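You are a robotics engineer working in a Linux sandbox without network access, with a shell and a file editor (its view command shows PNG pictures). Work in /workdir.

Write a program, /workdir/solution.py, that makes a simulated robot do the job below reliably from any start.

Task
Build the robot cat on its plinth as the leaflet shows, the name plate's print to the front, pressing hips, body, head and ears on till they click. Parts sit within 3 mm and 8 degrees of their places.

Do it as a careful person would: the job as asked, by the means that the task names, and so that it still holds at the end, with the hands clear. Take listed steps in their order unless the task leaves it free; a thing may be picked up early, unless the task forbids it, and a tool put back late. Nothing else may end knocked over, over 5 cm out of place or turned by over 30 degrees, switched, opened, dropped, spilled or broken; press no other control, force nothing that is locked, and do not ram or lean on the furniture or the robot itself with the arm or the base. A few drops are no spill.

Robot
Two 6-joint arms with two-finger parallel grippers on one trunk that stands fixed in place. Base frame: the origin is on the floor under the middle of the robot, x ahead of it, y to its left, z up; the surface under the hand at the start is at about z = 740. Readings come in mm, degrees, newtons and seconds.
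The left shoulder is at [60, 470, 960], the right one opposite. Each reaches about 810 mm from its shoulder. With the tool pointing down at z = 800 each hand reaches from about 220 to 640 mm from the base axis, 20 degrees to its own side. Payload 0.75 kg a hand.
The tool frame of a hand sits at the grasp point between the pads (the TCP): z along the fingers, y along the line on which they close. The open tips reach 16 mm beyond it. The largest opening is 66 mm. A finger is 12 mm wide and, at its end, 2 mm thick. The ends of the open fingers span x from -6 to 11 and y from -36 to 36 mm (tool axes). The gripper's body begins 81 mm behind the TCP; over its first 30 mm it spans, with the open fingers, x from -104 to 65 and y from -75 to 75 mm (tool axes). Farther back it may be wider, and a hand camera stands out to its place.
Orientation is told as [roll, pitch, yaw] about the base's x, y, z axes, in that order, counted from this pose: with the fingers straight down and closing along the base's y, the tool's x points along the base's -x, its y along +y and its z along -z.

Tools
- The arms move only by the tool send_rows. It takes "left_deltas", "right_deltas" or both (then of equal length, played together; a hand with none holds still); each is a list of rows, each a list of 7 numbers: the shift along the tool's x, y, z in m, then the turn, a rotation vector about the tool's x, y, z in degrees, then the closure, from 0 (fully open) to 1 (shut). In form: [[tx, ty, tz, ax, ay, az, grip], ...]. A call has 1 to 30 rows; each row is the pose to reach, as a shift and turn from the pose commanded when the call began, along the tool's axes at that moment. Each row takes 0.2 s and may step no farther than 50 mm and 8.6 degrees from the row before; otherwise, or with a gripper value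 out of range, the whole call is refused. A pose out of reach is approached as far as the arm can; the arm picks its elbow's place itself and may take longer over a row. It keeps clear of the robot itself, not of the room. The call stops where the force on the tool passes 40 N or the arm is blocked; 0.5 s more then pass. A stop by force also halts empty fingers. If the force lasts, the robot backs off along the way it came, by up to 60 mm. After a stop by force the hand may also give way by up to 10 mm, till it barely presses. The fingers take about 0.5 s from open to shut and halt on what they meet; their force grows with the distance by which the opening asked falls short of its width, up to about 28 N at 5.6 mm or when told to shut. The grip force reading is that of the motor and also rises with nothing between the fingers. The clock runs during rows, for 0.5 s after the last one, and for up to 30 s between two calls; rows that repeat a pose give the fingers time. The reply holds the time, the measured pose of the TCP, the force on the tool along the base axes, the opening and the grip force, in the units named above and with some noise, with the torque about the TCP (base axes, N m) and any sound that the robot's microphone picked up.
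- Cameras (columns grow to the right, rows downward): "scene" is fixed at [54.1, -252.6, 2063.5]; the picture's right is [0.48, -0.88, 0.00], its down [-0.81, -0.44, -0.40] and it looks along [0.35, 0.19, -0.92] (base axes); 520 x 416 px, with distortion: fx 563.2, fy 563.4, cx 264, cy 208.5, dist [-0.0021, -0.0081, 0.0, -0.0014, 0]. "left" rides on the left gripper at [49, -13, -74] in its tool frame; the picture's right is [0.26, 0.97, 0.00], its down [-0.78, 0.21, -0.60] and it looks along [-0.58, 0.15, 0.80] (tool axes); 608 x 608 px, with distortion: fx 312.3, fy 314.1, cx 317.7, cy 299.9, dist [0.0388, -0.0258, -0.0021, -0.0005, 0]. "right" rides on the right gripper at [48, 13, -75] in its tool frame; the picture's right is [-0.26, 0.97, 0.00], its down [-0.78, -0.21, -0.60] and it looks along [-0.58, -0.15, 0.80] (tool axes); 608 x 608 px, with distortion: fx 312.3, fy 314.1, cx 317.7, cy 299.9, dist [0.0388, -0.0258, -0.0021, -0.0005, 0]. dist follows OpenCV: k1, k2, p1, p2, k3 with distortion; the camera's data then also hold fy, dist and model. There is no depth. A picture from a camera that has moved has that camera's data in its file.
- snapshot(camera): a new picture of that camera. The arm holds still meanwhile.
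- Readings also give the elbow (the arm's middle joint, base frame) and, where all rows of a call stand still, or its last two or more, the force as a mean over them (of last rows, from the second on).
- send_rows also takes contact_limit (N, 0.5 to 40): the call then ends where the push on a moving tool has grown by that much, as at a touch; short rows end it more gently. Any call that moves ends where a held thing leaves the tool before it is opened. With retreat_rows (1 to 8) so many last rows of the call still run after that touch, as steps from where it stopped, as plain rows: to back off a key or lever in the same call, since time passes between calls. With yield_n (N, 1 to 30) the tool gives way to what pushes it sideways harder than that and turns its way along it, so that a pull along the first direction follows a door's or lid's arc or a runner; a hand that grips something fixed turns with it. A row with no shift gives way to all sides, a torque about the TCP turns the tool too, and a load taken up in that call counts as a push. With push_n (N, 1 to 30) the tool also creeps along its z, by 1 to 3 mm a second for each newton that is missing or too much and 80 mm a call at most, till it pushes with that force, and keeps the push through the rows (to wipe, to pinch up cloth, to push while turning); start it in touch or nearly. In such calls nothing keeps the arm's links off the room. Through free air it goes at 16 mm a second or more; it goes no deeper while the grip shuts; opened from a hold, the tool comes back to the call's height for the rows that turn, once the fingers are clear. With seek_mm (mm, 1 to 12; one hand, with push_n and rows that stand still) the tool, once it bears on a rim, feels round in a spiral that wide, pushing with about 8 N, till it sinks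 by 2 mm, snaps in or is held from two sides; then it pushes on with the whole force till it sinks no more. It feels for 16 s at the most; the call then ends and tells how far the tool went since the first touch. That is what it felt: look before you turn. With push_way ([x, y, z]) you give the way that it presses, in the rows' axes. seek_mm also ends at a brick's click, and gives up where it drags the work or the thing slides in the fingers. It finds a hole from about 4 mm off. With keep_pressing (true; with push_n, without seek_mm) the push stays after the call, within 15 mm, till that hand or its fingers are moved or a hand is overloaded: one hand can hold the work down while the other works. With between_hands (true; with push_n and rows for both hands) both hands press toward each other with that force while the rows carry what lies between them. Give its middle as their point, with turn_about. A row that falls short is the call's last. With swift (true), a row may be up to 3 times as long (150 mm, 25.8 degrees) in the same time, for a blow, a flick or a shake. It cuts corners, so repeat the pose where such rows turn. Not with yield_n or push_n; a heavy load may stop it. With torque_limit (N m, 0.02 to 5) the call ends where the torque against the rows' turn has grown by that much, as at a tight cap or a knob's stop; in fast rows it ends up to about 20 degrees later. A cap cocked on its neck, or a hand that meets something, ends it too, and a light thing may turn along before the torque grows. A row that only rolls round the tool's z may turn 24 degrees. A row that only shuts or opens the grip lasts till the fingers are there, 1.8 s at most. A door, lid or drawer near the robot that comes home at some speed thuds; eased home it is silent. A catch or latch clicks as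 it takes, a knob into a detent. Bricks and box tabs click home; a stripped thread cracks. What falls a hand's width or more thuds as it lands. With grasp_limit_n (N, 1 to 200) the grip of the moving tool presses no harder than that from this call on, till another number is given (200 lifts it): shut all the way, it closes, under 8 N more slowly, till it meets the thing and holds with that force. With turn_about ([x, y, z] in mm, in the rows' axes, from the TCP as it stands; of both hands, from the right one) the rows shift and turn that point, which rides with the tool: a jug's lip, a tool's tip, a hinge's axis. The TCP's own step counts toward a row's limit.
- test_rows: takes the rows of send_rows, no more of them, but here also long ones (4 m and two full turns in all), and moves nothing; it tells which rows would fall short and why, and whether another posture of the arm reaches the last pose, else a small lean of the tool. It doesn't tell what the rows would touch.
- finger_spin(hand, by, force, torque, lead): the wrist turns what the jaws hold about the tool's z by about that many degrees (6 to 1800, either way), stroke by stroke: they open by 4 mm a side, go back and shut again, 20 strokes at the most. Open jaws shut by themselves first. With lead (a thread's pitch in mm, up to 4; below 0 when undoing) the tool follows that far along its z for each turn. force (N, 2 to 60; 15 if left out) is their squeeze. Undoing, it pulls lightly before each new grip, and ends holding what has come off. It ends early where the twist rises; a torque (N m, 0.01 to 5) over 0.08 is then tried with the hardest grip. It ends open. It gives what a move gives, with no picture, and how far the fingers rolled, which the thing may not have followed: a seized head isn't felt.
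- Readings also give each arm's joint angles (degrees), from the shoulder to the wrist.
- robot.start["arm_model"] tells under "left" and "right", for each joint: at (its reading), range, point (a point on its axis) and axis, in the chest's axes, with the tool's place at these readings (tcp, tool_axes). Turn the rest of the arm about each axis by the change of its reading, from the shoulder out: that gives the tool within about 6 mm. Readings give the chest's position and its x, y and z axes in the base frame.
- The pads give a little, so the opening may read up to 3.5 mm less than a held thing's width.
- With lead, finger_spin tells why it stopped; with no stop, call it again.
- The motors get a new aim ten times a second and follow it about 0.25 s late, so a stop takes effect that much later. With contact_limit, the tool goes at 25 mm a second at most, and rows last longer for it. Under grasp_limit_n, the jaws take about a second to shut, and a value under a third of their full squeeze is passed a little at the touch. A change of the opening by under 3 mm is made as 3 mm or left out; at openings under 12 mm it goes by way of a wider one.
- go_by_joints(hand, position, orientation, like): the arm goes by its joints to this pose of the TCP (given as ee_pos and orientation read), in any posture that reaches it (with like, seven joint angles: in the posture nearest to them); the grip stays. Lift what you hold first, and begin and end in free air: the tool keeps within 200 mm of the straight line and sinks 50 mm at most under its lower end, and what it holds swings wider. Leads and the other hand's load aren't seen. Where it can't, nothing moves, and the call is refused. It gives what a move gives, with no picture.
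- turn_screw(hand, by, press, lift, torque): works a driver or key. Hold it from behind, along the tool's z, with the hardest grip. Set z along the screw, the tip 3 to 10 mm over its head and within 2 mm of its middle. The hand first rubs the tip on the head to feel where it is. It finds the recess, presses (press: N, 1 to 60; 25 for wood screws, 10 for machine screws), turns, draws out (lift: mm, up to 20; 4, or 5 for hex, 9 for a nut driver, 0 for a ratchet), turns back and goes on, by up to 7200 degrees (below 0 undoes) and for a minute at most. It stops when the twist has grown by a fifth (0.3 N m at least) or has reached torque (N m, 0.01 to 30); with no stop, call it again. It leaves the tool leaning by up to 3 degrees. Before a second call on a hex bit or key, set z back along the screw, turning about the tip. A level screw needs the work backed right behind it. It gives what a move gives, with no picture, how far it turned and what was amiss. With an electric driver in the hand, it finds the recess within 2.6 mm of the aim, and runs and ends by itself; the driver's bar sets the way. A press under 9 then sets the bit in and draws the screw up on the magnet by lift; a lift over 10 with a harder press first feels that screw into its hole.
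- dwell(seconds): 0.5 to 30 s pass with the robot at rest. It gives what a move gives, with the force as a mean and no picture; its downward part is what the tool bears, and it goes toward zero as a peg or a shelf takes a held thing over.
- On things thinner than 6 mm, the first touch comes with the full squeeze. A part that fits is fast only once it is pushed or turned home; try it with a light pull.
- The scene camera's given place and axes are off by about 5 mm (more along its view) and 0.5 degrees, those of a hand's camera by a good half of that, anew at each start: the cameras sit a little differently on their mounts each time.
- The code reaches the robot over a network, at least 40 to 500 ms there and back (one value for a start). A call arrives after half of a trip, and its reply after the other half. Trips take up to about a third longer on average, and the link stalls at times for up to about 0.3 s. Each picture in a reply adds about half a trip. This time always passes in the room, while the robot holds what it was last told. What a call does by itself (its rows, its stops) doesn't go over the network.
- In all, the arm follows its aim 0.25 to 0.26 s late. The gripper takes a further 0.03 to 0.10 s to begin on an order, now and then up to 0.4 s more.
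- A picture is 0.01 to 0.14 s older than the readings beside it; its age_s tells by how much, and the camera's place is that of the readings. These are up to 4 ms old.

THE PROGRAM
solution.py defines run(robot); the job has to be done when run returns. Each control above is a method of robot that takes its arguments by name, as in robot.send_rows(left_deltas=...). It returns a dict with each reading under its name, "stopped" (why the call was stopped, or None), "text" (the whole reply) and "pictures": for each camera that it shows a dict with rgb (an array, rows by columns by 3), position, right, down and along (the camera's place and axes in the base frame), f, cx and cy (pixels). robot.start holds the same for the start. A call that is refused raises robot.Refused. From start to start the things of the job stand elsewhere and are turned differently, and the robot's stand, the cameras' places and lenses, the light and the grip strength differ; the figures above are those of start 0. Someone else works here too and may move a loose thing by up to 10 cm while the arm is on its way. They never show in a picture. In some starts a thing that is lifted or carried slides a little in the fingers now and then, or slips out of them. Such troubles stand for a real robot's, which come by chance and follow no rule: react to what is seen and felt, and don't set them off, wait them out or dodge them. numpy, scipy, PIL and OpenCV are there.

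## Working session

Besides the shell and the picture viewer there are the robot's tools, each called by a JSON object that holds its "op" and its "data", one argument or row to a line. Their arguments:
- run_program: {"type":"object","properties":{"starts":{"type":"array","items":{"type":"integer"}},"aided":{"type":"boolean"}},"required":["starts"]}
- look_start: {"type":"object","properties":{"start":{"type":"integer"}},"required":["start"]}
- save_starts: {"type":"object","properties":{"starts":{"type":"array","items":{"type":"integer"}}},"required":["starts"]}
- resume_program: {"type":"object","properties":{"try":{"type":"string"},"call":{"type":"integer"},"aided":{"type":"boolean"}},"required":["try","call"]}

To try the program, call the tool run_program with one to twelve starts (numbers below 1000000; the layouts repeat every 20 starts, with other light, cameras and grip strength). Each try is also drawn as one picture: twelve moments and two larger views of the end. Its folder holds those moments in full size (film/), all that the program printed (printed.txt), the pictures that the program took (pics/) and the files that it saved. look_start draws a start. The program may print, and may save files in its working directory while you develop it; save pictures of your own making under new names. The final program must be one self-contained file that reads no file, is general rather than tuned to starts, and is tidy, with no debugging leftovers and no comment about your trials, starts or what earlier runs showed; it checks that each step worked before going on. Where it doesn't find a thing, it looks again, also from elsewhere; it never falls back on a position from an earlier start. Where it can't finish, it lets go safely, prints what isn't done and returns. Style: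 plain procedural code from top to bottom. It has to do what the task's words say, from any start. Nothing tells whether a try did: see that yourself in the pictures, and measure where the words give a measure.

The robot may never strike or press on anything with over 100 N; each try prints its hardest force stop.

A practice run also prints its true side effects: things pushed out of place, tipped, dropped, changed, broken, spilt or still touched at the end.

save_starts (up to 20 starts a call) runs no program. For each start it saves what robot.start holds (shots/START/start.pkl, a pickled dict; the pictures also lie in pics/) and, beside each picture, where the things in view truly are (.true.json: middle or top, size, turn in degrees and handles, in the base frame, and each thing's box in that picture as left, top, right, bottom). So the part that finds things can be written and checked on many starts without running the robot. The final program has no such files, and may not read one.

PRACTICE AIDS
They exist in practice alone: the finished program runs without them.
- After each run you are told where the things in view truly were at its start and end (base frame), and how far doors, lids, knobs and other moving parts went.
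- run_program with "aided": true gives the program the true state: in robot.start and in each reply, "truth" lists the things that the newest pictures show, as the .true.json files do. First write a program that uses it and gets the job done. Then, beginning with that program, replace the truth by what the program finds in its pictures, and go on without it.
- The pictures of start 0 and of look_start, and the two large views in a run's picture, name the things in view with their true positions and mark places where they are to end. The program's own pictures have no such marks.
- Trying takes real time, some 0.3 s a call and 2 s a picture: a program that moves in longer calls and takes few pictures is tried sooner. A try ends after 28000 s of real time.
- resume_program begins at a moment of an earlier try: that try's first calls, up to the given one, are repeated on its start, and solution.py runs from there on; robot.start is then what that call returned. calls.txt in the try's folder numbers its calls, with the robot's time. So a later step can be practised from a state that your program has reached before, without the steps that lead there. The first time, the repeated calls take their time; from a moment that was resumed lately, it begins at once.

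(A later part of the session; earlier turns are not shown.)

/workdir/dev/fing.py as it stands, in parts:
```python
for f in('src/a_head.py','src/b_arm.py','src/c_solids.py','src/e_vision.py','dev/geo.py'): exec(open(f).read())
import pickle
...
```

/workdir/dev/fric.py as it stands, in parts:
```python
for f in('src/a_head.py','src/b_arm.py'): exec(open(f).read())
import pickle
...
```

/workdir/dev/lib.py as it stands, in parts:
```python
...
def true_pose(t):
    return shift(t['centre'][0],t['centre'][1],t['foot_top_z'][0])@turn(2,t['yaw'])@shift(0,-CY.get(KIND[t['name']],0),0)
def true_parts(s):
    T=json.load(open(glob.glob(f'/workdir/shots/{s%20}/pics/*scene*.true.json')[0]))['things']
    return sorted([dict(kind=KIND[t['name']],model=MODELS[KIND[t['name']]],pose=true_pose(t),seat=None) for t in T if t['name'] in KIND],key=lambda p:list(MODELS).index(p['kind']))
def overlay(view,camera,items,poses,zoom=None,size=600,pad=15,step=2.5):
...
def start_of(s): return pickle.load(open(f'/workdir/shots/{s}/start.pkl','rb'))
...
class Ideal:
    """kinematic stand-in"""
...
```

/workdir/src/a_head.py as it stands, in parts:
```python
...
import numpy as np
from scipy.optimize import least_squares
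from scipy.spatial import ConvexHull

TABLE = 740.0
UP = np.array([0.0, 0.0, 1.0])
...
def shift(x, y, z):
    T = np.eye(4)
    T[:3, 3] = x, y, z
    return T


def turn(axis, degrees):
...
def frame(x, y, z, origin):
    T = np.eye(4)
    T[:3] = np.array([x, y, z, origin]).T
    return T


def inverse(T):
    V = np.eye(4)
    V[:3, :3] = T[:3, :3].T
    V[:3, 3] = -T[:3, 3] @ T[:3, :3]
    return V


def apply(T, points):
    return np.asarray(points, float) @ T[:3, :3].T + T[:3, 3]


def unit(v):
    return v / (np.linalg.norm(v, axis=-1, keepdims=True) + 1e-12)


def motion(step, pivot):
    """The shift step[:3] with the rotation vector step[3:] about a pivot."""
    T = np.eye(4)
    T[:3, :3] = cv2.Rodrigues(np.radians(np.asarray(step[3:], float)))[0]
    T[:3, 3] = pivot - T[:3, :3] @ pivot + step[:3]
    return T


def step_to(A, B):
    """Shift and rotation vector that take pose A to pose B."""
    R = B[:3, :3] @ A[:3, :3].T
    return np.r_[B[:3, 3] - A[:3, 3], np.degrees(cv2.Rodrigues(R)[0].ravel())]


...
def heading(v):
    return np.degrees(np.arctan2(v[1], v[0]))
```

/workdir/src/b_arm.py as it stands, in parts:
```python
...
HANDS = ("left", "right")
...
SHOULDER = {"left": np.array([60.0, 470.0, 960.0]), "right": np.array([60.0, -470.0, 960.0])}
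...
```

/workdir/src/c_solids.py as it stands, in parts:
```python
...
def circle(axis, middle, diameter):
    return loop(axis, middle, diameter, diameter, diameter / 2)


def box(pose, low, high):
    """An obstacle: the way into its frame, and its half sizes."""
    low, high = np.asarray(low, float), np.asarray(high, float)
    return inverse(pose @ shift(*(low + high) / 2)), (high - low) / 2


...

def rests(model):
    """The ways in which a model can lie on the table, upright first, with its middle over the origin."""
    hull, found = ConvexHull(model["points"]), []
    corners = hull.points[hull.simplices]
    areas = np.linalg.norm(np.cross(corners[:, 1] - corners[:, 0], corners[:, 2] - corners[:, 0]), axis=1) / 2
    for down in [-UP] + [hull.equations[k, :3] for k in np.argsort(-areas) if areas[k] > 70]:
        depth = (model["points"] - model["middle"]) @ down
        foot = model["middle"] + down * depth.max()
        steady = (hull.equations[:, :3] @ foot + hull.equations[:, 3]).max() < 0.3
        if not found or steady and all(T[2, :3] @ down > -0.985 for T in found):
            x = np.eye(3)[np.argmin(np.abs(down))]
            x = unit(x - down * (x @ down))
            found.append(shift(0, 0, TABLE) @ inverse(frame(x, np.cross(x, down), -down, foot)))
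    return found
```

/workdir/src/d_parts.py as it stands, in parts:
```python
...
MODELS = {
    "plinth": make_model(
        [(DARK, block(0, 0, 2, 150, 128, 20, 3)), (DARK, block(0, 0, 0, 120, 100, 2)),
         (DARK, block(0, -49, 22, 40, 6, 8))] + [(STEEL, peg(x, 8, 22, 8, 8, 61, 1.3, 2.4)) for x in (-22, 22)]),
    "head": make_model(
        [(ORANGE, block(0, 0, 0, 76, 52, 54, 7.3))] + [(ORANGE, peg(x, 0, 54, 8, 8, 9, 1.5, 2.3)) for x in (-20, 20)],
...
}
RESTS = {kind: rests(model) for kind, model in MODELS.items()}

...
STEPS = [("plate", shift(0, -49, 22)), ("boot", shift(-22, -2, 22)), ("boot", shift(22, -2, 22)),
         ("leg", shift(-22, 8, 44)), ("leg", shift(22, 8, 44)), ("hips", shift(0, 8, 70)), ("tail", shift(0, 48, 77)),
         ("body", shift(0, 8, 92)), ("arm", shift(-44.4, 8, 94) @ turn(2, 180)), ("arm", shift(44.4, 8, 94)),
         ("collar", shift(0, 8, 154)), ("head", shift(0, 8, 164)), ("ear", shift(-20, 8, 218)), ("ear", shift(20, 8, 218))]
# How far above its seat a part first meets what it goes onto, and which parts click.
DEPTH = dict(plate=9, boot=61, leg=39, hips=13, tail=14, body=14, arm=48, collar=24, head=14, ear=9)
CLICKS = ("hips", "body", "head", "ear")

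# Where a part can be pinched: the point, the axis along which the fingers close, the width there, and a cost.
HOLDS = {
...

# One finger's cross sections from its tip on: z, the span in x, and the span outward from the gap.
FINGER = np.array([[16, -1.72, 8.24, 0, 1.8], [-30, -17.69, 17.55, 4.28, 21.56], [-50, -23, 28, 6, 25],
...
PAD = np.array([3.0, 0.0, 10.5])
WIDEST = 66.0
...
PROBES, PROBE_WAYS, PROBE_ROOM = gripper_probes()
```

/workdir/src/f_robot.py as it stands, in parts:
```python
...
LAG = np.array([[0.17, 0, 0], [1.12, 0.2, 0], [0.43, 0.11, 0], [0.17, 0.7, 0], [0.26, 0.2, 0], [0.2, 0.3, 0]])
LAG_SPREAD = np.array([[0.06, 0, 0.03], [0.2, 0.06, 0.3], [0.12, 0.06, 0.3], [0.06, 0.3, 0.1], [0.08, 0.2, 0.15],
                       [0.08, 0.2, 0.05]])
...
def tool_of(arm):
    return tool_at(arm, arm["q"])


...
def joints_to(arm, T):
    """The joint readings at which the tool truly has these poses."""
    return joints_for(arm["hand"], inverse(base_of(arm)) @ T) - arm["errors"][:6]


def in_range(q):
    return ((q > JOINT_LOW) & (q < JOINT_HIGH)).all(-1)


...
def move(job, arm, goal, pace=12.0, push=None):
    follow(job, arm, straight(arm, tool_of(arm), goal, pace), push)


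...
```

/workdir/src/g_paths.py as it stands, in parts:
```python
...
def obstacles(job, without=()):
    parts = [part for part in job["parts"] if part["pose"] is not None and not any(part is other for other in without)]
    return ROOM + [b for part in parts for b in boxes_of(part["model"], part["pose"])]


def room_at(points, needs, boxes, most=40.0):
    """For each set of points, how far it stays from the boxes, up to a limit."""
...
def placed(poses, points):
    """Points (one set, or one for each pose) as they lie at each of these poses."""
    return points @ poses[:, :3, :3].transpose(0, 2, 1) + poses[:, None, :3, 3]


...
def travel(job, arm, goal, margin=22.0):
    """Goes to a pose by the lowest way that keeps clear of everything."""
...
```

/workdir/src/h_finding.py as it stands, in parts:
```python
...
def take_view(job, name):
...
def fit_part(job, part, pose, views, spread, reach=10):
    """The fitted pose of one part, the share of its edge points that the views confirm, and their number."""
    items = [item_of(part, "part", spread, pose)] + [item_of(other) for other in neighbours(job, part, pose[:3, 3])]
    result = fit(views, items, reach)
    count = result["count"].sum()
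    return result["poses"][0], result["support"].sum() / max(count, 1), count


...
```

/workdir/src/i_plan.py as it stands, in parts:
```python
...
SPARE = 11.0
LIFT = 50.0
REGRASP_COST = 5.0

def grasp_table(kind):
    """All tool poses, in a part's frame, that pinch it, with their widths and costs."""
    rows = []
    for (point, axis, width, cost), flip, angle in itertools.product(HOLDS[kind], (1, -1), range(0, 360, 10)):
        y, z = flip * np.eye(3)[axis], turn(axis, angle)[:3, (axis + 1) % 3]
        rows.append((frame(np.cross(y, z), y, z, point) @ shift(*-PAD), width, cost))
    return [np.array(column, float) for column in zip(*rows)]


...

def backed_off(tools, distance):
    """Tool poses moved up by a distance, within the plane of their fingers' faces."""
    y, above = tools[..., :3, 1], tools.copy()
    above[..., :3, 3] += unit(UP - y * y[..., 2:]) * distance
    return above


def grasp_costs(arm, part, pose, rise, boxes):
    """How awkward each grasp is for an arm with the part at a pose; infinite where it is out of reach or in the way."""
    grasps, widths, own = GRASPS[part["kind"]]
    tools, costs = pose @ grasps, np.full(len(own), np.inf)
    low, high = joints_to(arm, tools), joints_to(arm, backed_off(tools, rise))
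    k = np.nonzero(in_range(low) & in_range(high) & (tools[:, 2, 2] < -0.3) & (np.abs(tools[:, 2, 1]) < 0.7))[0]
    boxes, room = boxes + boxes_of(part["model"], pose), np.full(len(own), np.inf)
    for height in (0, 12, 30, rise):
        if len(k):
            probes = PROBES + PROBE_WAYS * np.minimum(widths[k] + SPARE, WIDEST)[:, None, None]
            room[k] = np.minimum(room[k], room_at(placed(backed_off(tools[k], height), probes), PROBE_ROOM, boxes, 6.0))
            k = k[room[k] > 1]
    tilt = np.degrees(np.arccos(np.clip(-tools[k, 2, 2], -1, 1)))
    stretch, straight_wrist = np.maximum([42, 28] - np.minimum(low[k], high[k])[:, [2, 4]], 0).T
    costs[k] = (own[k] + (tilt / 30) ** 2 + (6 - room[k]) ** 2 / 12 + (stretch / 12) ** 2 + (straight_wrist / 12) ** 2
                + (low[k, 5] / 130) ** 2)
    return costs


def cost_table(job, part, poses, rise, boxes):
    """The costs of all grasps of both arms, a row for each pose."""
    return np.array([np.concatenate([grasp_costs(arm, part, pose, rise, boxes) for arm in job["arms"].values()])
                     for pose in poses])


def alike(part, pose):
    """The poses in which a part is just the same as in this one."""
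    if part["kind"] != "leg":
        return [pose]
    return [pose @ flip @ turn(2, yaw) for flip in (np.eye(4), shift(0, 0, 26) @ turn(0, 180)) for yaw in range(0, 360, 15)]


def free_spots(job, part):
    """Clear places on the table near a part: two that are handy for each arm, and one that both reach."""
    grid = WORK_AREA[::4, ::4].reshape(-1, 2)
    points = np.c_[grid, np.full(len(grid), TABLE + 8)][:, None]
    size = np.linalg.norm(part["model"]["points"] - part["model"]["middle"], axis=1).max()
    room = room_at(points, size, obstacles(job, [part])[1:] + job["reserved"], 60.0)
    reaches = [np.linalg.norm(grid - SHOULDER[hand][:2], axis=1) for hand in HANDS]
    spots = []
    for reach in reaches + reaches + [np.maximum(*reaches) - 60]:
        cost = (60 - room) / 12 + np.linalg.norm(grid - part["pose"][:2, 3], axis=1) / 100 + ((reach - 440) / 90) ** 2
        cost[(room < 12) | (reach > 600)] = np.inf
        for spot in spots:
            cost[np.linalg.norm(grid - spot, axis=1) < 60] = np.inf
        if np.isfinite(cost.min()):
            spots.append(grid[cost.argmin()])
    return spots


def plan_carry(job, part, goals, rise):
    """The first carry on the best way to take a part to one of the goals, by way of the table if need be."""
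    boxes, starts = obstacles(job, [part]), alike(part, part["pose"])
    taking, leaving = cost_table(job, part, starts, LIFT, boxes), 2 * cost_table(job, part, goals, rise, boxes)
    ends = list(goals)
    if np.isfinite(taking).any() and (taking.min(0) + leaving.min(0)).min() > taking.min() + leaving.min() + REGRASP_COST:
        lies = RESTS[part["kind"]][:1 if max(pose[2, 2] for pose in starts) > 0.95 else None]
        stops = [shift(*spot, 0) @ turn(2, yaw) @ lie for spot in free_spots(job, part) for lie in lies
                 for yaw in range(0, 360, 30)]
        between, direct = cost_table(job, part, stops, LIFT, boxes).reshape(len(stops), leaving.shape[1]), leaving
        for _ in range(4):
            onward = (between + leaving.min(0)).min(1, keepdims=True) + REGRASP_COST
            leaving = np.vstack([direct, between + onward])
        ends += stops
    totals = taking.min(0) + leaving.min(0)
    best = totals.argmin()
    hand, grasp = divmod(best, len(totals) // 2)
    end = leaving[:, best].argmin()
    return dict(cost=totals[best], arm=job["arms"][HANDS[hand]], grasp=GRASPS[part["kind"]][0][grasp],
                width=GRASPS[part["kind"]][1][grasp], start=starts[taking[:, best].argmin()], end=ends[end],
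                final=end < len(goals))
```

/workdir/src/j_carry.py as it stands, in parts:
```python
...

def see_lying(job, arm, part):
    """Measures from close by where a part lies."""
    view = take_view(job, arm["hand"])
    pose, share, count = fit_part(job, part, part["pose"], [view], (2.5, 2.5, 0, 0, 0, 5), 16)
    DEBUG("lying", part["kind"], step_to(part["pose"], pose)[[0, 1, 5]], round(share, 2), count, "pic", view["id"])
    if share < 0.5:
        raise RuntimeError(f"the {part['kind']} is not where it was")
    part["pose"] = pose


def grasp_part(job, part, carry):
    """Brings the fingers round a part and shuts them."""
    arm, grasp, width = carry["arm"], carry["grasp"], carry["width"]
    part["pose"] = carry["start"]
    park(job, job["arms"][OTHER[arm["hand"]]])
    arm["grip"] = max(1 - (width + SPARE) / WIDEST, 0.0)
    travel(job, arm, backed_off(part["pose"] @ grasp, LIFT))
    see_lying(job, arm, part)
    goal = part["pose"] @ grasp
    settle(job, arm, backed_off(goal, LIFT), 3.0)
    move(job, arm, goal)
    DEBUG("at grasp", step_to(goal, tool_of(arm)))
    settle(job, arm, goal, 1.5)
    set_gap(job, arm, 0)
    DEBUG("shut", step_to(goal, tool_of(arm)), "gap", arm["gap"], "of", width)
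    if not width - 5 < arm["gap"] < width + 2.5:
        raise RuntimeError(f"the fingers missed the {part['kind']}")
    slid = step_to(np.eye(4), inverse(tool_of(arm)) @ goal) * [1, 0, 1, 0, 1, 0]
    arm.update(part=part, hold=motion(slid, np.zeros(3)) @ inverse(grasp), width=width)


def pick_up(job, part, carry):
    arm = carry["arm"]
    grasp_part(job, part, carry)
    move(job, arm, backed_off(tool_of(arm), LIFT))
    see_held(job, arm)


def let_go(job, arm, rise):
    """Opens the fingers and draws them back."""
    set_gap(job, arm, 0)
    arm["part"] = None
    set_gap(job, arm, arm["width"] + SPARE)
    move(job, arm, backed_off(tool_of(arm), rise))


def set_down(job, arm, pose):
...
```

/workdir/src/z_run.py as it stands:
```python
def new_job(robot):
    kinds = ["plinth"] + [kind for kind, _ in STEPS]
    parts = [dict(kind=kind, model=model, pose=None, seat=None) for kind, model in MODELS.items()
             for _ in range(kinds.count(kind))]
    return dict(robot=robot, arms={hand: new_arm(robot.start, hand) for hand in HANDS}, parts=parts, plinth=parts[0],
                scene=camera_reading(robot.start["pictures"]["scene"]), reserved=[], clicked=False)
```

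```bash
cd /workdir && cat dev/t.py dev/t2.py; cat runs/008_start4/out.txt | tail -50; ls runs/008_start4 view
```

```text
exec(open('/workdir/dev/lib.py').read())
mode=sys.argv[1]
for s in range(20):
    job=new_job(Still(start_of(s)));job['parts']=true_parts(s);job['plinth']=pl=job['parts'][0];t0=time.time();out=[]
    if mode=='canon':
        new=shift(float(sys.argv[2]),float(sys.argv[3]),740)@turn(2,-90)
        job['reserved']=[box(motion(step_to(pl['pose'],new)*k,pl['pose'][:3,3])@pl['pose'],(-90,-80,0),(90,80,40)) for k in np.linspace(0,1,5)]
        for p in job['parts'][1:]:
            if room_at(apply(p['pose'],p['model']['points'])[None],0,job['reserved'])[0]<0:
                c=plan_carry(job,p,[shift(*sp,0)@turn(2,y)@RESTS[p['kind']][0] for sp in free_spots(job,p) for y in(-120,-90,-60)],LIFT);out.append('[%s %.0f]'%(p['kind'],c['cost']));p['pose']=c['end']
        pl['pose']=new;job['reserved']=[]
    for kind,seat in STEPS:
        best=None
        for p in job['parts']:
            if p['kind']==kind and p['seat'] is None:
                c=plan_carry(job,p,alike(p,pl['pose']@seat),DEPTH[kind]+15)
                if best is None or c['cost']<best[0]['cost']: best=c,p
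        c,p=best;tl=lambda P:np.degrees(np.arccos(-(P@c['grasp'])[2,2]))
        out.append('%s %s'%(kind[:3],'XXXX' if np.isinf(c['cost']) else '%s%.0f/%.0f%s'%(c['arm']['hand'][0].upper(),tl(c['start']),tl(c['end']),'' if c['final'] else '*%.0f'%c['cost'])))
        p['pose']=pl['pose']@seat;p['seat']=seat
    print(s,round(time.time()-t0),' '.join(out))
exec(open('/workdir/dev/lib.py').read())
for s in range(20):
    job=new_job(Still(start_of(s)));job['parts']=P=true_parts(s);out=[]
    for kind,h in(('hips','left'),('head','right'),('plinth','right')):
        p=[p for p in P if p['kind']==kind][0];a=job['arms'][h];d=p['pose'][:2,3]-SHOULDER[h][:2]
        rest=[b for o in P if o['kind'] in('body','arm','ear') and kind=='hips' or kind=='plinth' and o is not p for b in boxes_of(o['model'],o['pose'])]
        r=[]
        for B in(ROOM[:1],ROOM,ROOM[:1]+rest):
            c=grasp_costs(a,p,p['pose'],LIFT,B);k=c.argmin();r.append('  --- ' if np.isinf(c[k]) else 'h%d t%2.0f'%(k//72,np.degrees(np.arccos(-GRASPS[kind][0][k][2,2]))))
        out.append('%s x%.0f r%.0f off%4.0f: %s'%(kind,p['pose'][0,3],np.linalg.norm(d),wrap(heading(d)-heading(p['pose'][:,1])),' '.join(r)))
    print('%2d'%s,' | '.join(out))
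  83.5   cand body [583.44 319.74] -141 [  0.36   0.31 359.     0.4    0.12]
  83.5   cand body [520.88 511.02] 101 [  0.25   0.08 224.     0.23   0.02]
  83.5   cand leg [753.45  18.3 ] 15 [  0.9    0.12 182.     1.     0.11]
  83.5   cand leg [508.52 104.68] -18 [  0.77   0.96 286.     0.88   0.83]
  83.5   cand leg [ 530.72 -207.53] 176 [  0.73   0.99 279.     0.84   0.82]
  83.5   cand leg [753.45  18.3 ] 15 [  0.9    0.12 182.     1.     0.11]
  83.5   cand leg [ 530.72 -207.53] 176 [  0.73   0.99 279.     0.84   0.82]
  83.5 adjust [0.94 0.89 0.91 0.96 0.88 0.92 0.92 0.92 0.92 0.85 0.94 0.92 0.91 0.94 0.94 0.89]
  83.5 adjust [0.94 0.89 0.91 0.97 0.88 0.92 0.92 0.92 0.92 0.85 0.94 0.92 0.91 0.94 0.94 0.88]
  83.5 == MARK surveyed call 37 pic 16 cpu 10
  83.5 PLAN boot 0.3009155259111323 left 36.0 0
  94.2 lying boot [-0.3   0.29  0.11] 0.95 154.0 pic 16
  96.8 at grasp [-2.79  2.93 -2.87  0.43  0.25  0.13]
  99.6 shut [-0.26 -0.18 -0.25 -0.17 -0.17 -0.29] gap 34.8 of 36.0
 101.7 held boot [-0.48 -0.24  0.31  0.08 -0.47 -0.12] 0.98 177.0 gap 34.8 pic 17
 101.7    truth [416.0, 15.0, 797.0] -86.0 0 [786.0, 808.0]
 111.1 held boot [ 0.09 -0.05  0.03  0.2   0.27  0.04] 0.77 174.0 gap 34.8 pic 18
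 118.2 UNDER boot 19 [-0.56  1.75 -1.2   1.71  0.35  4.32] 0.7666666666666667
 130.7 held boot [-0.02  0.07 -0.01 -0.24 -0.22 -0.08] 0.99 176.0 gap 34.8 pic 20
 134.5 set down [ 0.34 -0.49  0.25 -0.09 -0.13 -0.  ]
 139.5 lying boot [ 0.8  -0.02  0.14] 0.98 155.0 pic 21
 139.5 == MARK cleared call 60 pic 22 cpu 11
 139.5 PLAN plinth 3.9996929001494137 52.0 True
 148.4 lying plinth [-0.6  -0.87 -0.15] 0.93 391.0 pic 22
 153.9 at grasp [ 0.53 -2.08  0.03 -0.31 -0.18 -0.32]
 157.8 shut [-0.55 -0.73 -0.12 -0.11 -0.   -0.25] gap 51.7 of 52.0
 159.9 drag [ 10.09 -10.07  -0.63  -0.03  -0.42  -1.28] [20.1, 13.2, -4.8] 51.9
 162.0 drag [ 12.37 -13.69  -3.    -0.48  -0.38  -1.51] [18.3, 12.5, -7.9] 52.0
 164.1 drag [  9.39 -12.14  -6.35  -0.73   0.11  -1.29] [16.6, 12.5, -6.8] 52.0
 166.2 drag [  7.47 -10.62  -8.87  -1.1   -0.04  -1.12] [13.8, 12.4, -9.6] 51.9
 168.2 drag [  6.84  -8.9  -10.74  -0.96   0.45  -0.54] [13.4, 15.0, -4.9] 51.9
 170.4    ! send_rows stopped in row 5 (right hand): the held thing left the tool; the commanded pose is now the measured one []
 170.4 Traceback (most recent call last):
  File "solution.py", line 1313, in run
    try: fn(_Rec(robot))
         ~~^^^^^^^^^^^^^
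  File "solution.py", line 1350, in run
    follow(job,arm,path[k:k+5],np.zeros(3));DEBUG('drag',step_to(tool_at(arm,path[k:k+5][-1]),tool_of(arm)),_LOG[-2][2][arm['hand']+'_contact_force'],arm['gap'])
    ~~~~~~^^^^^^^^^^^^^^^^^^^^^^^^^^^^^^^^^
  File "solution.py", line 667, in follow
    send(job, arm, commands)
    ~~~~^^^^^^^^^^^^^^^^^^^^
  File "solution.py", line 1307, in send
    try: _send(job,arm,commands)
         ~~~~~^^^^^^^^^^^^^^^^^^
  File "solution.py", line 652, in send
    raise RuntimeError(f"the {hand} arm was stopped: {reply['stopped'] or 'out of reach'}")
RuntimeError: the right arm was stopped: stopped in row 5 (right hand): the held thing left the tool; the commanded pose is now the measured one

 170.4 cpu 11.555947422
runs/008_start4:
calls.txt
film
film.png
log.pkl
out.txt
pics
printed.txt
solution.py

view:
a.png
b.png
c.png
d.png
lay.txt
sc0.png
sc1.png
```

View /workdir/start0/pics/000_scene.png

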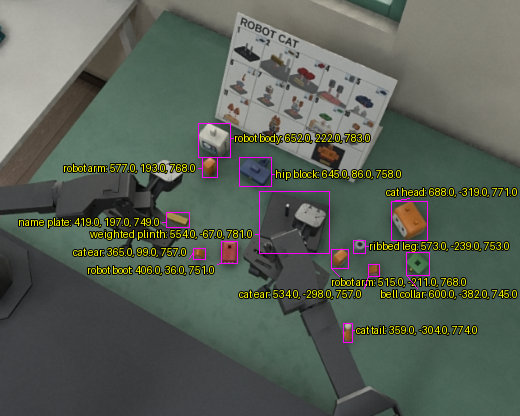

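```bash
cd /workdir && python - <<'E'
import re
def sub(f,a,b,n=1):
    s=open(f).read();assert s.count(a)>=1,(f,a);open(f,'w').write(s.replace(a,b) if n==0 else s.replace(a,b,n))
sub('src/a_head.py','from scipy.optimize import least_squares\n','')
s=open('src/c_solids.py').read();i=s.index('def rests(model):')
open('src/c_solids.py','w').write(s[:i]+'''def square_to(z):
    """A frame with this z axis."""
    x = np.eye(3)[np.argmin(np.abs(z))]
    x = unit(x - z * (x @ z))
    return frame(x, np.cross(z, x), z, np.zeros(3))


def rests(model):
    """The ways in which a model can lie on the table, upright first, with its middle over the origin."""
    points, found = model["points"] - model["middle"], []
    faces = ConvexHull(points).equations
    for up in [UP] + list(-faces[np.argsort(-faces[:, 3]), :3]):
        level = apply(inverse(square_to(up)), points)
        height = -level[:, 2].min()
        rocked = -(level @ unit(circle(2, UP, 0.3)).T).min(0)
        if not found or rocked.min() > height - 0.02 and all(T[2, :3] @ up < 0.97 for T in found):
            found.append(shift(0, 0, TABLE + height) @ inverse(square_to(up)) @ shift(*-model["middle"]))
    return found


''')
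s=open('src/d_parts.py').read();i=s.index('# Where a part can be pinched');j=s.index("# One finger's cross")
s=s[:i]+'''# Where a part can be pinched: the point, the line along which the fingers close, the width there, and a cost.
WIDE, DEEP, HIGH = np.eye(3)
HOLDS = {
    "plinth": [((0, 12, 42), WIDE, 52, 0)],
    "plate": [((0, 0, 10), DEEP, 16, 0), ((0, 0, 10), WIDE, 56, 3), ((0, 0, 9), HIGH, 18, 1)],
    "boot": [((0, 0, 12), DEEP, 52, 0), ((0, 6, 12), WIDE, 36, 0), ((0, -8, 11), HIGH, 22, 0)],
    "leg": [((0, 0, 14), DEEP, 25, 0), ((0, 0, 14), WIDE, 25, 0)],
    "hips": [((0, 0, 32), DEEP, 12, 0), ((0, 0, 32), WIDE, 24, 0), ((0, 0, 17), DEEP, 44, 0.5)],
    "tail": [((0, 0, 11), WIDE, 22, 0), ((0, 0, 11), DEEP, 22, 0), ((0, -2.6, 31), WIDE, 11, 2),
             ((0, -2.6, 31), DEEP, 11, 2)],
    "body": [((0, 0, 48), DEEP, 48, 0), ((0, 0, 34), DEEP, 48, 0.3), ((0, 0, 72), WIDE, 12, 1), ((0, 0, 72), DEEP, 12, 1)],
    "arm": [((2, 0, 32), DEEP, 28, 0), ((2, 0, 44), DEEP, 28, 0.5), ((0, 0, 30), WIDE, 22, 1)],
    "collar": [((0, 0, 8), WIDE, 44, 0), ((-14, 0, 8), DEEP, 40, 2), ((14, 0, 8), DEEP, 40, 2)],
    "head": [((0, 0, 36), DEEP, 52, 0), ((0, 0, 63), WIDE, 48, 3)],
    "ear": [((0, 0, 13), DEEP, 18, 0), ((0, 0, 9), WIDE, 26, 2)],
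}

'''+s[j:]
s=s.replace('RESTS = {kind: rests(model) for kind, model in MODELS.items()}','RESTS = {kind: rests(model)[:2 if kind == "leg" else None] for kind, model in MODELS.items()}')
s=s.replace('''# How far above its seat a part first meets what it goes onto, and which parts click.
''','''# What each part goes onto, how far above its seat it first meets that, and which parts click.
BEARER = dict(plate="plinth", boot="plinth", leg="plinth", hips="plinth", tail="hips", body="hips", arm="body",
              collar="body", head="body", ear="head")
''')
open('src/d_parts.py','w').write(s)

f='src/i_plan.py'
s=open(f).read();i=s.index('def grasp_table');j=s.index('def backed_off')
s=s[:i]+'''def grasp_table(holds):
    """All tool poses, in a part's frame, that pinch it at these holds, with their widths and costs."""
    rows = []
    for (point, line, width, cost), flip, angle in itertools.product(holds, (90, -90), range(0, 360, 10)):
        rows.append((shift(*point) @ square_to(line) @ turn(2, angle) @ turn(0, flip) @ shift(*-PAD), width, cost))
    return [np.array(column, float) for column in zip(*rows)]


GRASPS = {kind: grasp_table(holds) for kind, holds in HOLDS.items()}


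'''+s[j:]
s=s.replace('def grasp_costs(arm, part, pose, rise, boxes):','def grasp_costs(arm, part, table, pose, rise, boxes):').replace('grasps, widths, own = GRASPS[part["kind"]]','grasps, widths, own = table')
i=s.index('def cost_table');j=s.index('def alike')
s=s[:i]+'''def cost_table(job, part, table, poses, rise, boxes):
    """The costs of all grasps of both arms, a row for each pose."""
    costs = [grasp_costs(arm, part, table, pose, rise, boxes) for pose in poses for arm in job["arms"].values()]
    return np.reshape(costs, (len(poses), 2 * len(table[0])))


def grasp_of(job, table, column):
    hand, k = divmod(column, len(table[0]))
    return dict(arm=job["arms"][HANDS[hand]], grasp=table[0][k], width=table[1][k])


'''+s[j:]
i=s.index('def plan_carry')
s=s[:i]+'''def plan_carry(job, part, goals, rise):
    """The first carry on the best way to take a part to one of the goals, by way of the table if need be."""
    table, boxes = GRASPS[part["kind"]], obstacles(job, [part])
    starts, ends = alike(part, part["pose"]), list(goals)
    taking, leaving = cost_table(job, part, table, starts, LIFT, boxes), 2 * cost_table(job, part, table, ends, rise, boxes)
    if not (np.isfinite(taking).any() and np.isfinite(leaving).any()):
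        return dict(cost=np.inf)
    if (taking.min(0) + leaving.min(0)).min() > taking.min() + leaving.min() + REGRASP_COST:
        lies = RESTS[part["kind"]][:1 if max(pose[2, 2] for pose in starts) > 0.95 else None]
        stops = spare_poses(job, part, lies)
        between, direct = cost_table(job, part, table, stops, LIFT, boxes), leaving
        for _ in range(4):
            onward = (between + leaving.min(0)).min(1, keepdims=True) + REGRASP_COST
            leaving = np.vstack([direct, between + onward])
        ends += stops
    totals = taking.min(0) + leaving.min(0)
    best = totals.argmin()
    end = leaving[:, best].argmin()
    return dict(grasp_of(job, table, best), cost=totals[best], start=starts[taking[:, best].argmin()], end=ends[end],
                final=end < len(goals))


def pinches(part):
    """Grasps of each piece of a part from all round. It may turn in them, so they serve only to pull it."""
    holds = []
    for solid, yaw in itertools.product(part["model"]["solids"], range(0, 180, 15)):
        line = turn(2, yaw)[:3, 0] @ part["pose"][:3, :3]
        width = np.ptp(solid["points"] @ line)
        aside = np.linalg.norm(part["pose"][:2, :3] @ (solid["middle"] - part["model"]["middle"]))
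        if width < WIDEST - 7 and solid["colour"] == part["model"]["paint"]:
            holds.append((solid["middle"] + 2 * part["pose"][2, :3], line, width, aside / 10))
    return grasp_table(holds)


def plan_pull(job, part):
    """How to slide a part that is too far off for a good grasp toward an arm, or None."""
    table, boxes, start = pinches(part), obstacles(job, [part]), part["pose"]
    costs = cost_table(job, part, table, [start], LIFT, boxes)[0]
    for column in [k for k in np.argsort(costs)[:12] if np.isfinite(costs[k])]:
        pull = grasp_of(job, table, column)
        home = SHOULDER[pull["arm"]["hand"]] - start[:3, 3]
        points = np.vstack([part["model"]["dots"], apply(pull["grasp"], PROBES + PROBE_WAYS * (pull["width"] + SPARE))])
        ways = sorted(itertools.product((70, 50, 30), range(-60, 61, 15)), key=lambda w: -w[0] * np.cos(np.radians(w[1])))
        for length, aside in ways if np.hypot(*home[:2]) > 560 else []:
            poses = np.array([shift(*turn(2, heading(home) + aside)[:3, 0] * far) @ start for far in range(10, length + 1, 10)])
            if room_at(placed(poses, points), 0, boxes[1:]).min() > 6 and in_range(joints_to(pull["arm"], poses @ pull["grasp"])).all():
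                return dict(pull, start=start, end=poses[-1])
    return None


'''
i=s.index('def free_spots');j=s.index('def plan_carry')
t=s[i:j].replace('def free_spots(job, part):','def spare_poses(job, part, lies):').replace('"""Clear places on the table near a part: two that are handy for each arm, and one that both reach."""','"""Poses for a part at clear places near it: two places that are handy for each arm, and one that both reach."""').replace('    return spots\n','    return [shift(*spot, 0) @ turn(2, yaw) @ lie for spot in spots for lie in lies for yaw in range(0, 360, 30)]\n')
s=s[:i]+t+s[j:]
open(f,'w').write(s)
E
cat > src/k_fetch.py <<'E'
# ---------------------------------------------------------------- bringing things within reach

WORKPLACE = shift(390, 0, TABLE) @ turn(2, -90)


def slide(job, part, pull):
    """Slides a part over the table, and sees where it has got to."""
    arm = pull["arm"]
    grasp_part(job, part, pull)
    start = part["pose"]
    move(job, arm, pull["end"] @ inverse(start) @ tool_of(arm), 10.0, np.zeros(3))
    DEBUG("slid", step_to(pull["end"], part["pose"]), arm["gap"])
    let_go(job, arm, LIFT)
    part["pose"] = motion(step_to(start, part["pose"]) * [1, 1, 0, 0, 0, 1], start[:3, 3]) @ start
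    see_lying(job, arm, part, (0,) if part is job["plinth"] else range(-75, 76, 15))


def clear_space(job, boxes, keep):
    """Moves the loose parts that stand in these boxes elsewhere, and tells whether there were any."""
    inside = [part for part in job["parts"] if part["seat"] is None and part is not keep
              and room_at(apply(part["pose"], part["model"]["points"])[None], 0, boxes)[0] < 0]
    job["reserved"] = boxes
    for part in sorted(inside, key=lambda part: part["pose"][0, 3]):
        carry = take(job, part, spare_poses(job, part, RESTS[part["kind"]][:1]), LIFT)
        set_down(job, carry["arm"], carry["end"])
    job["reserved"] = []
    return bool(inside)


def bring_in_reach(job, part):
    """Pulls a part that no good grasp reaches nearer, or else clears the way to it."""
    pull = plan_pull(job, part)
    if pull:
        DEBUG("PULL", part["kind"], pull["arm"]["hand"], step_to(pull["start"], pull["end"])[:2])
        return slide(job, part, pull)
    home = min((SHOULDER[hand] - part["pose"][:3, 3] for hand in HANDS), key=np.linalg.norm)
    lane = shift(*part["pose"][:2, 3], TABLE) @ turn(2, heading(home))
    for half in (40, 70, 100):
        if not job["reserved"] and clear_space(job, [box(lane, (-half / 2, -half, 0), (100 + half, half, 100))], part):
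            return
    raise RuntimeError(f"the {part['kind']} cannot be grasped where it lies")


def take(job, part, goals, rise):
    """Gets a part into a hand in such a way that it can go to one of the goals, and returns that carry."""
    for _ in range(10):
        carry = plan_carry(job, part, goals, rise)
        if np.isinf(carry["cost"]):
            bring_in_reach(job, part)
            continue
        DEBUG("TAKE", part["kind"], carry["arm"]["hand"], carry["width"], [round(np.degrees(np.arccos(-(carry[k] @ carry["grasp"])[2, 2]*.99999))) for k in ("start", "end")], round(carry["cost"], 1), carry["final"])
        pick_up(job, part, carry)
        if carry["final"]:
            return carry
        set_down(job, carry["arm"], carry["end"])
    raise RuntimeError(f"no good grasp of the {part['kind']} was found")


def place_plinth(job):
    """Slides the plinth, stroke by stroke, to where both arms reach all round the cat."""
    plinth, table = job["plinth"], GRASPS["plinth"]
    for _ in range(10):
        start = plinth["pose"]
        way = step_to(start, WORKPLACE)
        left = max(np.linalg.norm(way[:2]), 2.5 * abs(way[5]))
        if left < 20:
            return
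        poses = [motion(way * share, start[:3, 3]) @ start for share in np.linspace(min(40 / left, 1), 1, 5)]
        clear_space(job, [box(pose, (-90, -80, 0), (90, 80, 40)) for pose in poses], plinth)
        end = motion(way * min(75 / left, 1 + 8 / left), start[:3, 3]) @ start
        costs = cost_table(job, plinth, table, [start, end], LIFT, obstacles(job, [plinth])).sum(0)
        if np.isinf(costs.min()):
            raise RuntimeError("the plinth cannot be grasped")
        DEBUG("STROKE", way[[0, 1, 5]], costs.min())
        slide(job, plinth, dict(grasp_of(job, table, costs.argmin()), start=start, end=end))
    raise RuntimeError("the plinth does not come along")


E
python - <<'E'
f='/workdir/src/j_carry.py'
s=open(f).read()
i=s.index('def see_lying');j=s.index('def grasp_part')
s=s[:i]+'''def see_lying(job, arm, part, turns=(0,)):
    """Measures from close by where a part lies, which may have turned by one of these angles."""
    view, middle = take_view(job, arm["hand"]), apply(part["pose"], part["model"]["middle"])
    fits = [fit_part(job, part, motion([0, 0, 0, 0, 0, yaw], middle) @ part["pose"], [view], (3, 3, 0, 0, 0, 5), 20)
            for yaw in turns]
    pose, share, count = max(fits, key=lambda f: f[1])
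    DEBUG("lying", part["kind"], step_to(part["pose"], pose)[[0, 1, 5]], round(share, 2), count, "pic", view["id"])
    if share < 0.5:
        raise RuntimeError(f"the {part['kind']} is not where it was")
    part["pose"] = pose


'''+s[j:]
open(f,'w').write(s)
f='/workdir/src/z_run.py'
s=open(f).read().replace('pose=None, seat=None) for kind, model in MODELS.items()\n             for _','pose=None, seat=np.eye(4) if kind == "plinth" else None)\n             for kind, model in MODELS.items() for _')
open(f,'w').write(s)
f='/workdir/dev/lib.py'
s=open(f).read().replace("pose=true_pose(t),seat=None)","pose=true_pose(t),seat=np.eye(4) if 'plinth' in t['name'] else None)")
open(f,'w').write(s)
E
cat > dev/t.py <<'E'
# planning feasibility with an ideal robot and no vision
exec(open('/workdir/dev/lib.py').read())
def see_held(*a): pass
def see_lying(*a): pass
_sg=set_gap
W=[0]
def set_gap(job,arm,gap):
    _sg(job,arm,max(gap,W[0]))
_gp=grasp_part
def grasp_part(job,part,c): W[0]=c['width'];_gp(job,part,c)
LAG[:]=0;LAG_SPREAD[:]=0
out=[]
def DEBUG(*a):
    if a[0]=='TAKE': out.append('%s %s%d/%d%s'%(a[1][:3],a[2][0].upper(),*a[4],'' if a[6] else '*'))
    if a[0]=='PULL': out.append('PULL-%s%s'%(a[1],a[3].round()))
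    if a[0]=='STROKE': out.append('S%.0f'%a[2])
if __name__=='__main__':
  for s in [int(a) for a in sys.argv[1:]] or range(20):
    R=Ideal(start_of(s));job=new_job(R);job['parts']=true_parts(s);job['plinth']=pl=job['parts'][0];t0=time.time();out.clear()
    try:
        place_plinth(job)
        for kind,seat in STEPS:
            P=[p for p in job['parts'] if p['kind']==kind and p['seat'] is None];G=alike(P[0],pl['pose']@seat)
            p=min(P,key=lambda p:-np.sign(G[0][1,3]-pl['pose'][1,3])*p['pose'][1,3])
            c=take(job,p,G,DEPTH[kind]+15);arm=c['arm'];g=c['end']@inverse(arm['hold'])
            travel(job,arm,shift(0,0,DEPTH[kind]+12)@g);move(job,arm,g);let_go(job,arm,30);p['seat']=seat
    except RuntimeError as e: out.append('FAIL '+str(e))
    print(s,round(time.time()-t0),round(R.t),' '.join(out),flush=True)
E
python - <<'E'
exec(open('/workdir/dev/lib.py').read())
for k,v in RESTS.items(): print(k,[tuple(T[2,:3].round(2).tolist()) for T in v])
E
python dev/t.py
```

```text
plinth [(0.0, 0.0, 1.0), (0.0, 0.67, -0.74), (0.0, -0.76, -0.65), (0.78, 0.0, -0.62), (-0.78, 0.0, -0.62)]
head [(0.0, 0.0, 1.0), (0.0, -1.0, 0.0), (0.0, 1.0, 0.0), (0.0, -0.45, -0.89), (0.0, 0.45, -0.89), (-1.0, 0.0, 0.0), (1.0, 0.0, 0.0), (-0.64, 0.0, -0.77)]
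hips [(0.0, 0.0, 1.0), (0.0, -0.36, -0.93), (0.0, 0.67, -0.74), (0.0, 1.0, 0.0), (-1.0, 0.0, 0.0), (1.0, 0.0, 0.0)]
boot [(0.0, 0.0, 1.0), (0.0, 0.0, -1.0), (-1.0, 0.0, 0.0), (1.0, 0.0, 0.0), (0.0, 0.98, -0.21), (0.0, -1.0, 0.0)]
collar [(0.0, 0.0, 1.0), (0.0, 0.0, -1.0), (0.0, -1.0, 0.0), (-1.0, 0.0, 0.0), (1.0, 0.0, 0.0), (-0.41, 0.91, 0.0)]
plate [(0.0, 0.0, 1.0), (0.0, -1.0, 0.0), (0.0, 1.0, 0.0), (0.0, 0.0, -1.0), (-1.0, 0.0, 0.0), (1.0, 0.0, 0.0)]
arm [(0.0, 0.0, 1.0), (-1.0, 0.0, 0.03), (1.0, 0.0, 0.0), (0.0, 1.0, 0.0), (0.0, -1.0, 0.0), (0.0, 0.0, -1.0)]
tail [(0.0, 0.0, 1.0), (-1.0, 0.0, -0.08), (1.0, 0.0, -0.08), (0.0, 1.0, -0.08), (-0.79, 0.54, -0.28), (0.8, 0.53, -0.28), (0.0, -0.99, 0.15), (-0.55, -0.83, 0.06), (0.55, -0.83, 0.06)]
ear [(0.0, 0.0, 1.0), (0.0, -1.0, 0.0), (0.9, 0.0, -0.43), (0.0, 1.0, 0.0), (-0.9, 0.0, -0.43)]
body [(0.0, 0.0, 1.0), (0.0, -1.0, 0.0), (0.0, 1.0, 0.0), (0.88, 0.47, 0.0), (-0.88, 0.47, 0.0), (1.0, 0.0, 0.0), (0.67, 0.0, -0.74), (-1.0, 0.0, 0.0), (-0.67, 0.0, -0.74), (0.85, 0.0, 0.53), (-0.85, 0.0, 0.53)]
leg [(0.0, 0.0, 1.0), (-0.38, 0.92, 0.0)]
0 11 247 ear L0/0 boo L0/0 leg R0/0 S1 S1 S1 pla L0/0 boo L0/0 boo R0/0 leg R10/10 leg R0/0 hip L40/40 tai R10/10 bod L20/20 FAIL the right arm finds no free way
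1 11 334 ear L0/0 boo R10/10 arm L0/0 leg L30/30 S2 S1 S1 S1 pla L0/0 boo R0/0 boo R0/0 leg L0/0 leg R10/10 PULL-hips[-62. -33.] PULL-hips[-70.   8.] hip L20/20 tai R10/10 bod L10/10 FAIL the right arm finds no free way
2 12 290 boo L0/0 boo R0/0 S6 S2 S1 pla L0/0 boo L0/0 boo R0/0 arm L0/0 hip L20/20 leg L50/50 leg R0/0 hip L20/20 tai R10/10 bod L10/10 FAIL the right arm finds no free way
3 11 275 leg R10/10 boo R0/0 boo L0/0 S4 S1 S1 pla L0/0 boo L0/0 boo R0/0 leg R10/10 leg R0/0 PULL-hips[-29.   9.] hip L40/40 tai R10/10 bod L10/10 FAIL the right arm finds no free way
4 8 217 boo L0/0 S2 S1 S1 pla L0/0 boo L0/0 boo R0/0 leg L0/0 leg R0/0 hip L40/40 tai R10/10 bod L10/10 FAIL the right arm finds no free way
5 3 47 leg L0/0 boo R10/10 FAIL the plinth cannot be grasped
6 9 271 ear L0/0 boo L0/0 leg L20/20 S2 S1 S1 pla L0/0 boo L0/0 boo R10/10 leg L0/0 leg R0/0 PULL-hips[-68. -15.] hip L20/20 tai R10/10 bod L10/10 FAIL the right arm finds no free way
7 9 288 boo R0/0 boo R0/0 leg L10/10 S1 S1 S1 pla L0/0 boo R0/0 boo R0/0 leg L0/0 leg R0/0 PULL-hips[-10.  69.] hip L30/30 tai R10/10 bod L10/10 FAIL the right arm finds no free way
8 10 274 boo L0/0 leg R0/0 leg L20/20 S4 S1 S1 pla L0/0 boo L0/0 boo R0/0 leg L0/0 leg R0/0 hip L50/50 tai R10/10 bod L10/10 FAIL the right arm finds no free way
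9 3 46 leg R0/0 boo L10/10 FAIL the plinth cannot be grasped
10 9 279 boo R0/0 boo L0/0 arm L10/10 S4 S1 S1 pla L0/0 boo L0/0 boo R0/0 leg L20/20 leg R0/0 PULL-hips[-58.  39.] hip L20/20 tai R10/10 bod L10/10 FAIL the right arm finds no free way
11 8 254 ear L0/0 boo L10/10 S2 S1 S1 pla L0/0 boo L0/0 boo R0/0 leg L20/20 leg R0/0 PULL-hips[-63. -31.] hip L40/40 tai R10/10 bod L10/10 FAIL the right arm finds no free way
12 4 89 boo L0/0 arm L0/0 leg R0/0 leg L20/20 FAIL the plinth cannot be grasped
13 8 259 boo R0/0 leg L10/10 ear L10/10 S1 S1 pla L0/0 boo R40/40 boo R0/0 leg L10/10 leg R0/0 hip L20/20 tai R10/10 bod L20/20 FAIL the right arm finds no free way
14 11 318 boo R0/0 boo L0/0 leg R0/0 PULL-hips[-19.  23.] PULL-hips[-13.  69.] hip L20/20 S2 S1 S1 pla L0/0 boo L0/0 boo R0/0 leg L20/20 leg R0/0 hip L10/10 tai R10/10 bod L20/20 FAIL the right arm finds no free way
15 8 259 boo L10/10 leg L10/10 S2 S1 S1 pla L0/0 boo L0/0 boo R0/0 leg L0/0 leg R0/0 PULL-hips[ 4. 50.] hip L30/30 tai R10/10 bod L10/10 FAIL the right arm finds no free way
16 6 234 boo L10/10 S0 S1 S1 pla L0/0 boo L0/0 boo R0/0 leg L20/20 leg R20/20 PULL-hips[-70.   6.] hip L30/30 tai R10/10 bod L10/10 FAIL the right arm finds no free way
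17 1 23 boo R0/0 FAIL the plinth cannot be grasped
18 9 262 boo R10/10 arm L0/0 S5 S2 S1 pla L0/0 boo R0/0 boo R0/0 leg L10/10 leg R0/0 hip L50/50 tai R10/10 bod L10/10 FAIL the right arm finds no free way
19 2 47 boo R0/0 boo L0/0 FAIL the plinth cannot be grasped
```

```bash
cd /workdir && cat > dev/ed.py <<'E'
def sub(f,a,b):
    f='/workdir/src/'+f if '/' not in f else f
    s=open(f).read();assert s.count(a)==1,(f,a,s.count(a));open(f,'w').write(s.replace(a,b))
def put(f,name,text):
    """replace top-level function"""
    import re
    f='/workdir/src/'+f if '/' not in f else f
    s=open(f).read();i=s.index('def '+name+'(');m=re.search(r'\n\n\n|\n*\Z',s[i:]);j=i+m.start()
    open(f,'w').write(s[:i]+text.strip('\n')+s[j:] if text.strip() else s[:i]+s[j+3:])
E
python - <<'E'
exec(open('/workdir/dev/ed.py').read())
sub('d_parts.py','[((0, 12, 42), WIDE, 52, 0)]','[((0, 12, 42), WIDE, 52, 0), ((0, 8, 48), WIDE, 52, 2), ((0, 8, 65), WIDE, 52, 3)]')
sub('i_plan.py','for height in (0, 12, 30, rise):','for height in (0, 12, 30, 50, 76):')
E
python dev/t.py
```

```text
0 10 247 ear L0/0 boo L0/0 leg R0/0 S1 S1 S1 pla L0/0 boo L0/0 boo R0/0 leg R10/10 leg R0/0 hip L40/40 tai R10/10 bod L20/20 FAIL the right arm finds no free way
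1 10 334 ear L0/0 boo R10/10 arm L0/0 leg L30/30 S2 S1 S1 S1 pla L0/0 boo R0/0 boo R0/0 leg L0/0 leg R10/10 PULL-hips[-62. -33.] PULL-hips[-70.   8.] hip L20/20 tai R10/10 bod L10/10 FAIL the right arm finds no free way
2 12 290 boo L0/0 boo R0/0 S6 S2 S1 pla L0/0 boo L0/0 boo R0/0 arm L0/0 hip L20/20 leg L50/50 leg R0/0 hip L20/20 tai R10/10 bod L10/10 FAIL the right arm finds no free way
3 11 275 leg R10/10 boo R0/0 boo L0/0 S4 S1 S1 pla L0/0 boo L0/0 boo R0/0 leg R10/10 leg R0/0 PULL-hips[-29.   9.] hip L40/40 tai R10/10 bod L10/10 FAIL the right arm finds no free way
4 7 217 boo L0/0 S2 S1 S1 pla L0/0 boo L0/0 boo R0/0 leg L0/0 leg R0/0 hip L40/40 tai R10/10 bod L10/10 FAIL the right arm finds no free way
5 2 47 leg L0/0 boo R10/10 FAIL the plinth cannot be grasped
6 8 271 ear L0/0 boo L0/0 leg L20/20 S2 S1 S1 pla L0/0 boo L0/0 boo R10/10 leg L0/0 leg R0/0 PULL-hips[-68. -15.] hip L20/20 tai R10/10 bod L10/10 FAIL the right arm finds no free way
7 8 288 boo R0/0 boo R0/0 leg L10/10 S1 S1 S1 pla L0/0 boo R0/0 boo R0/0 leg L0/0 leg R0/0 PULL-hips[-10.  69.] hip L30/30 tai R10/10 bod L10/10 FAIL the right arm finds no free way
8 10 274 boo L0/0 leg R0/0 leg L20/20 S4 S1 S1 pla L0/0 boo L0/0 boo R0/0 leg L0/0 leg R0/0 hip L50/50 tai R10/10 bod L10/10 FAIL the right arm finds no free way
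9 3 46 leg R0/0 boo L10/10 FAIL the plinth cannot be grasped
10 8 279 boo R0/0 boo L0/0 arm L10/10 S4 S1 S1 pla L0/0 boo L0/0 boo R0/0 leg L20/20 leg R0/0 PULL-hips[-58.  39.] hip L20/20 tai R10/10 bod L10/10 FAIL the right arm finds no free way
11 8 254 ear L0/0 boo L10/10 S2 S1 S1 pla L0/0 boo L0/0 boo R0/0 leg L20/20 leg R0/0 PULL-hips[-63. -31.] hip L40/40 tai R10/10 bod L10/10 FAIL the right arm finds no free way
12 5 89 boo L0/0 arm L0/0 leg R0/0 leg L20/20 FAIL the plinth cannot be grasped
13 8 259 boo R0/0 leg L10/10 ear L10/10 S1 S1 pla L0/0 boo R40/40 boo R0/0 leg L10/10 leg R0/0 hip L20/20 tai R10/10 bod L20/20 FAIL the right arm finds no free way
14 12 318 boo R0/0 boo L0/0 leg R0/0 PULL-hips[-19.  23.] PULL-hips[-13.  69.] hip L20/20 S2 S1 S1 pla L0/0 boo L0/0 boo R0/0 leg L20/20 leg R0/0 hip L10/10 tai R10/10 bod L20/20 FAIL the right arm finds no free way
15 7 259 boo L10/10 leg L10/10 S2 S1 S1 pla L0/0 boo L0/0 boo R0/0 leg L0/0 leg R0/0 PULL-hips[ 4. 50.] hip L30/30 tai R10/10 bod L10/10 FAIL the right arm finds no free way
16 6 234 boo L10/10 S0 S1 S1 pla L0/0 boo L0/0 boo R0/0 leg L20/20 leg R20/20 PULL-hips[-70.   6.] hip L30/30 tai R10/10 bod L10/10 FAIL the right arm finds no free way
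17 8 249 boo R0/0 S11 arm L0/0 S2 S1 pla L0/0 boo R0/0 boo R0/0 leg L20/20 leg R0/0 hip L40/40 tai R10/10 bod L10/10 FAIL the right arm finds no free way
18 9 262 boo R10/10 arm L0/0 S5 S2 S1 pla L0/0 boo R0/0 boo R0/0 leg L10/10 leg R0/0 hip L50/50 tai R10/10 bod L10/10 FAIL the right arm finds no free way
19 2 47 boo R0/0 boo L0/0 FAIL the plinth cannot be grasped
```

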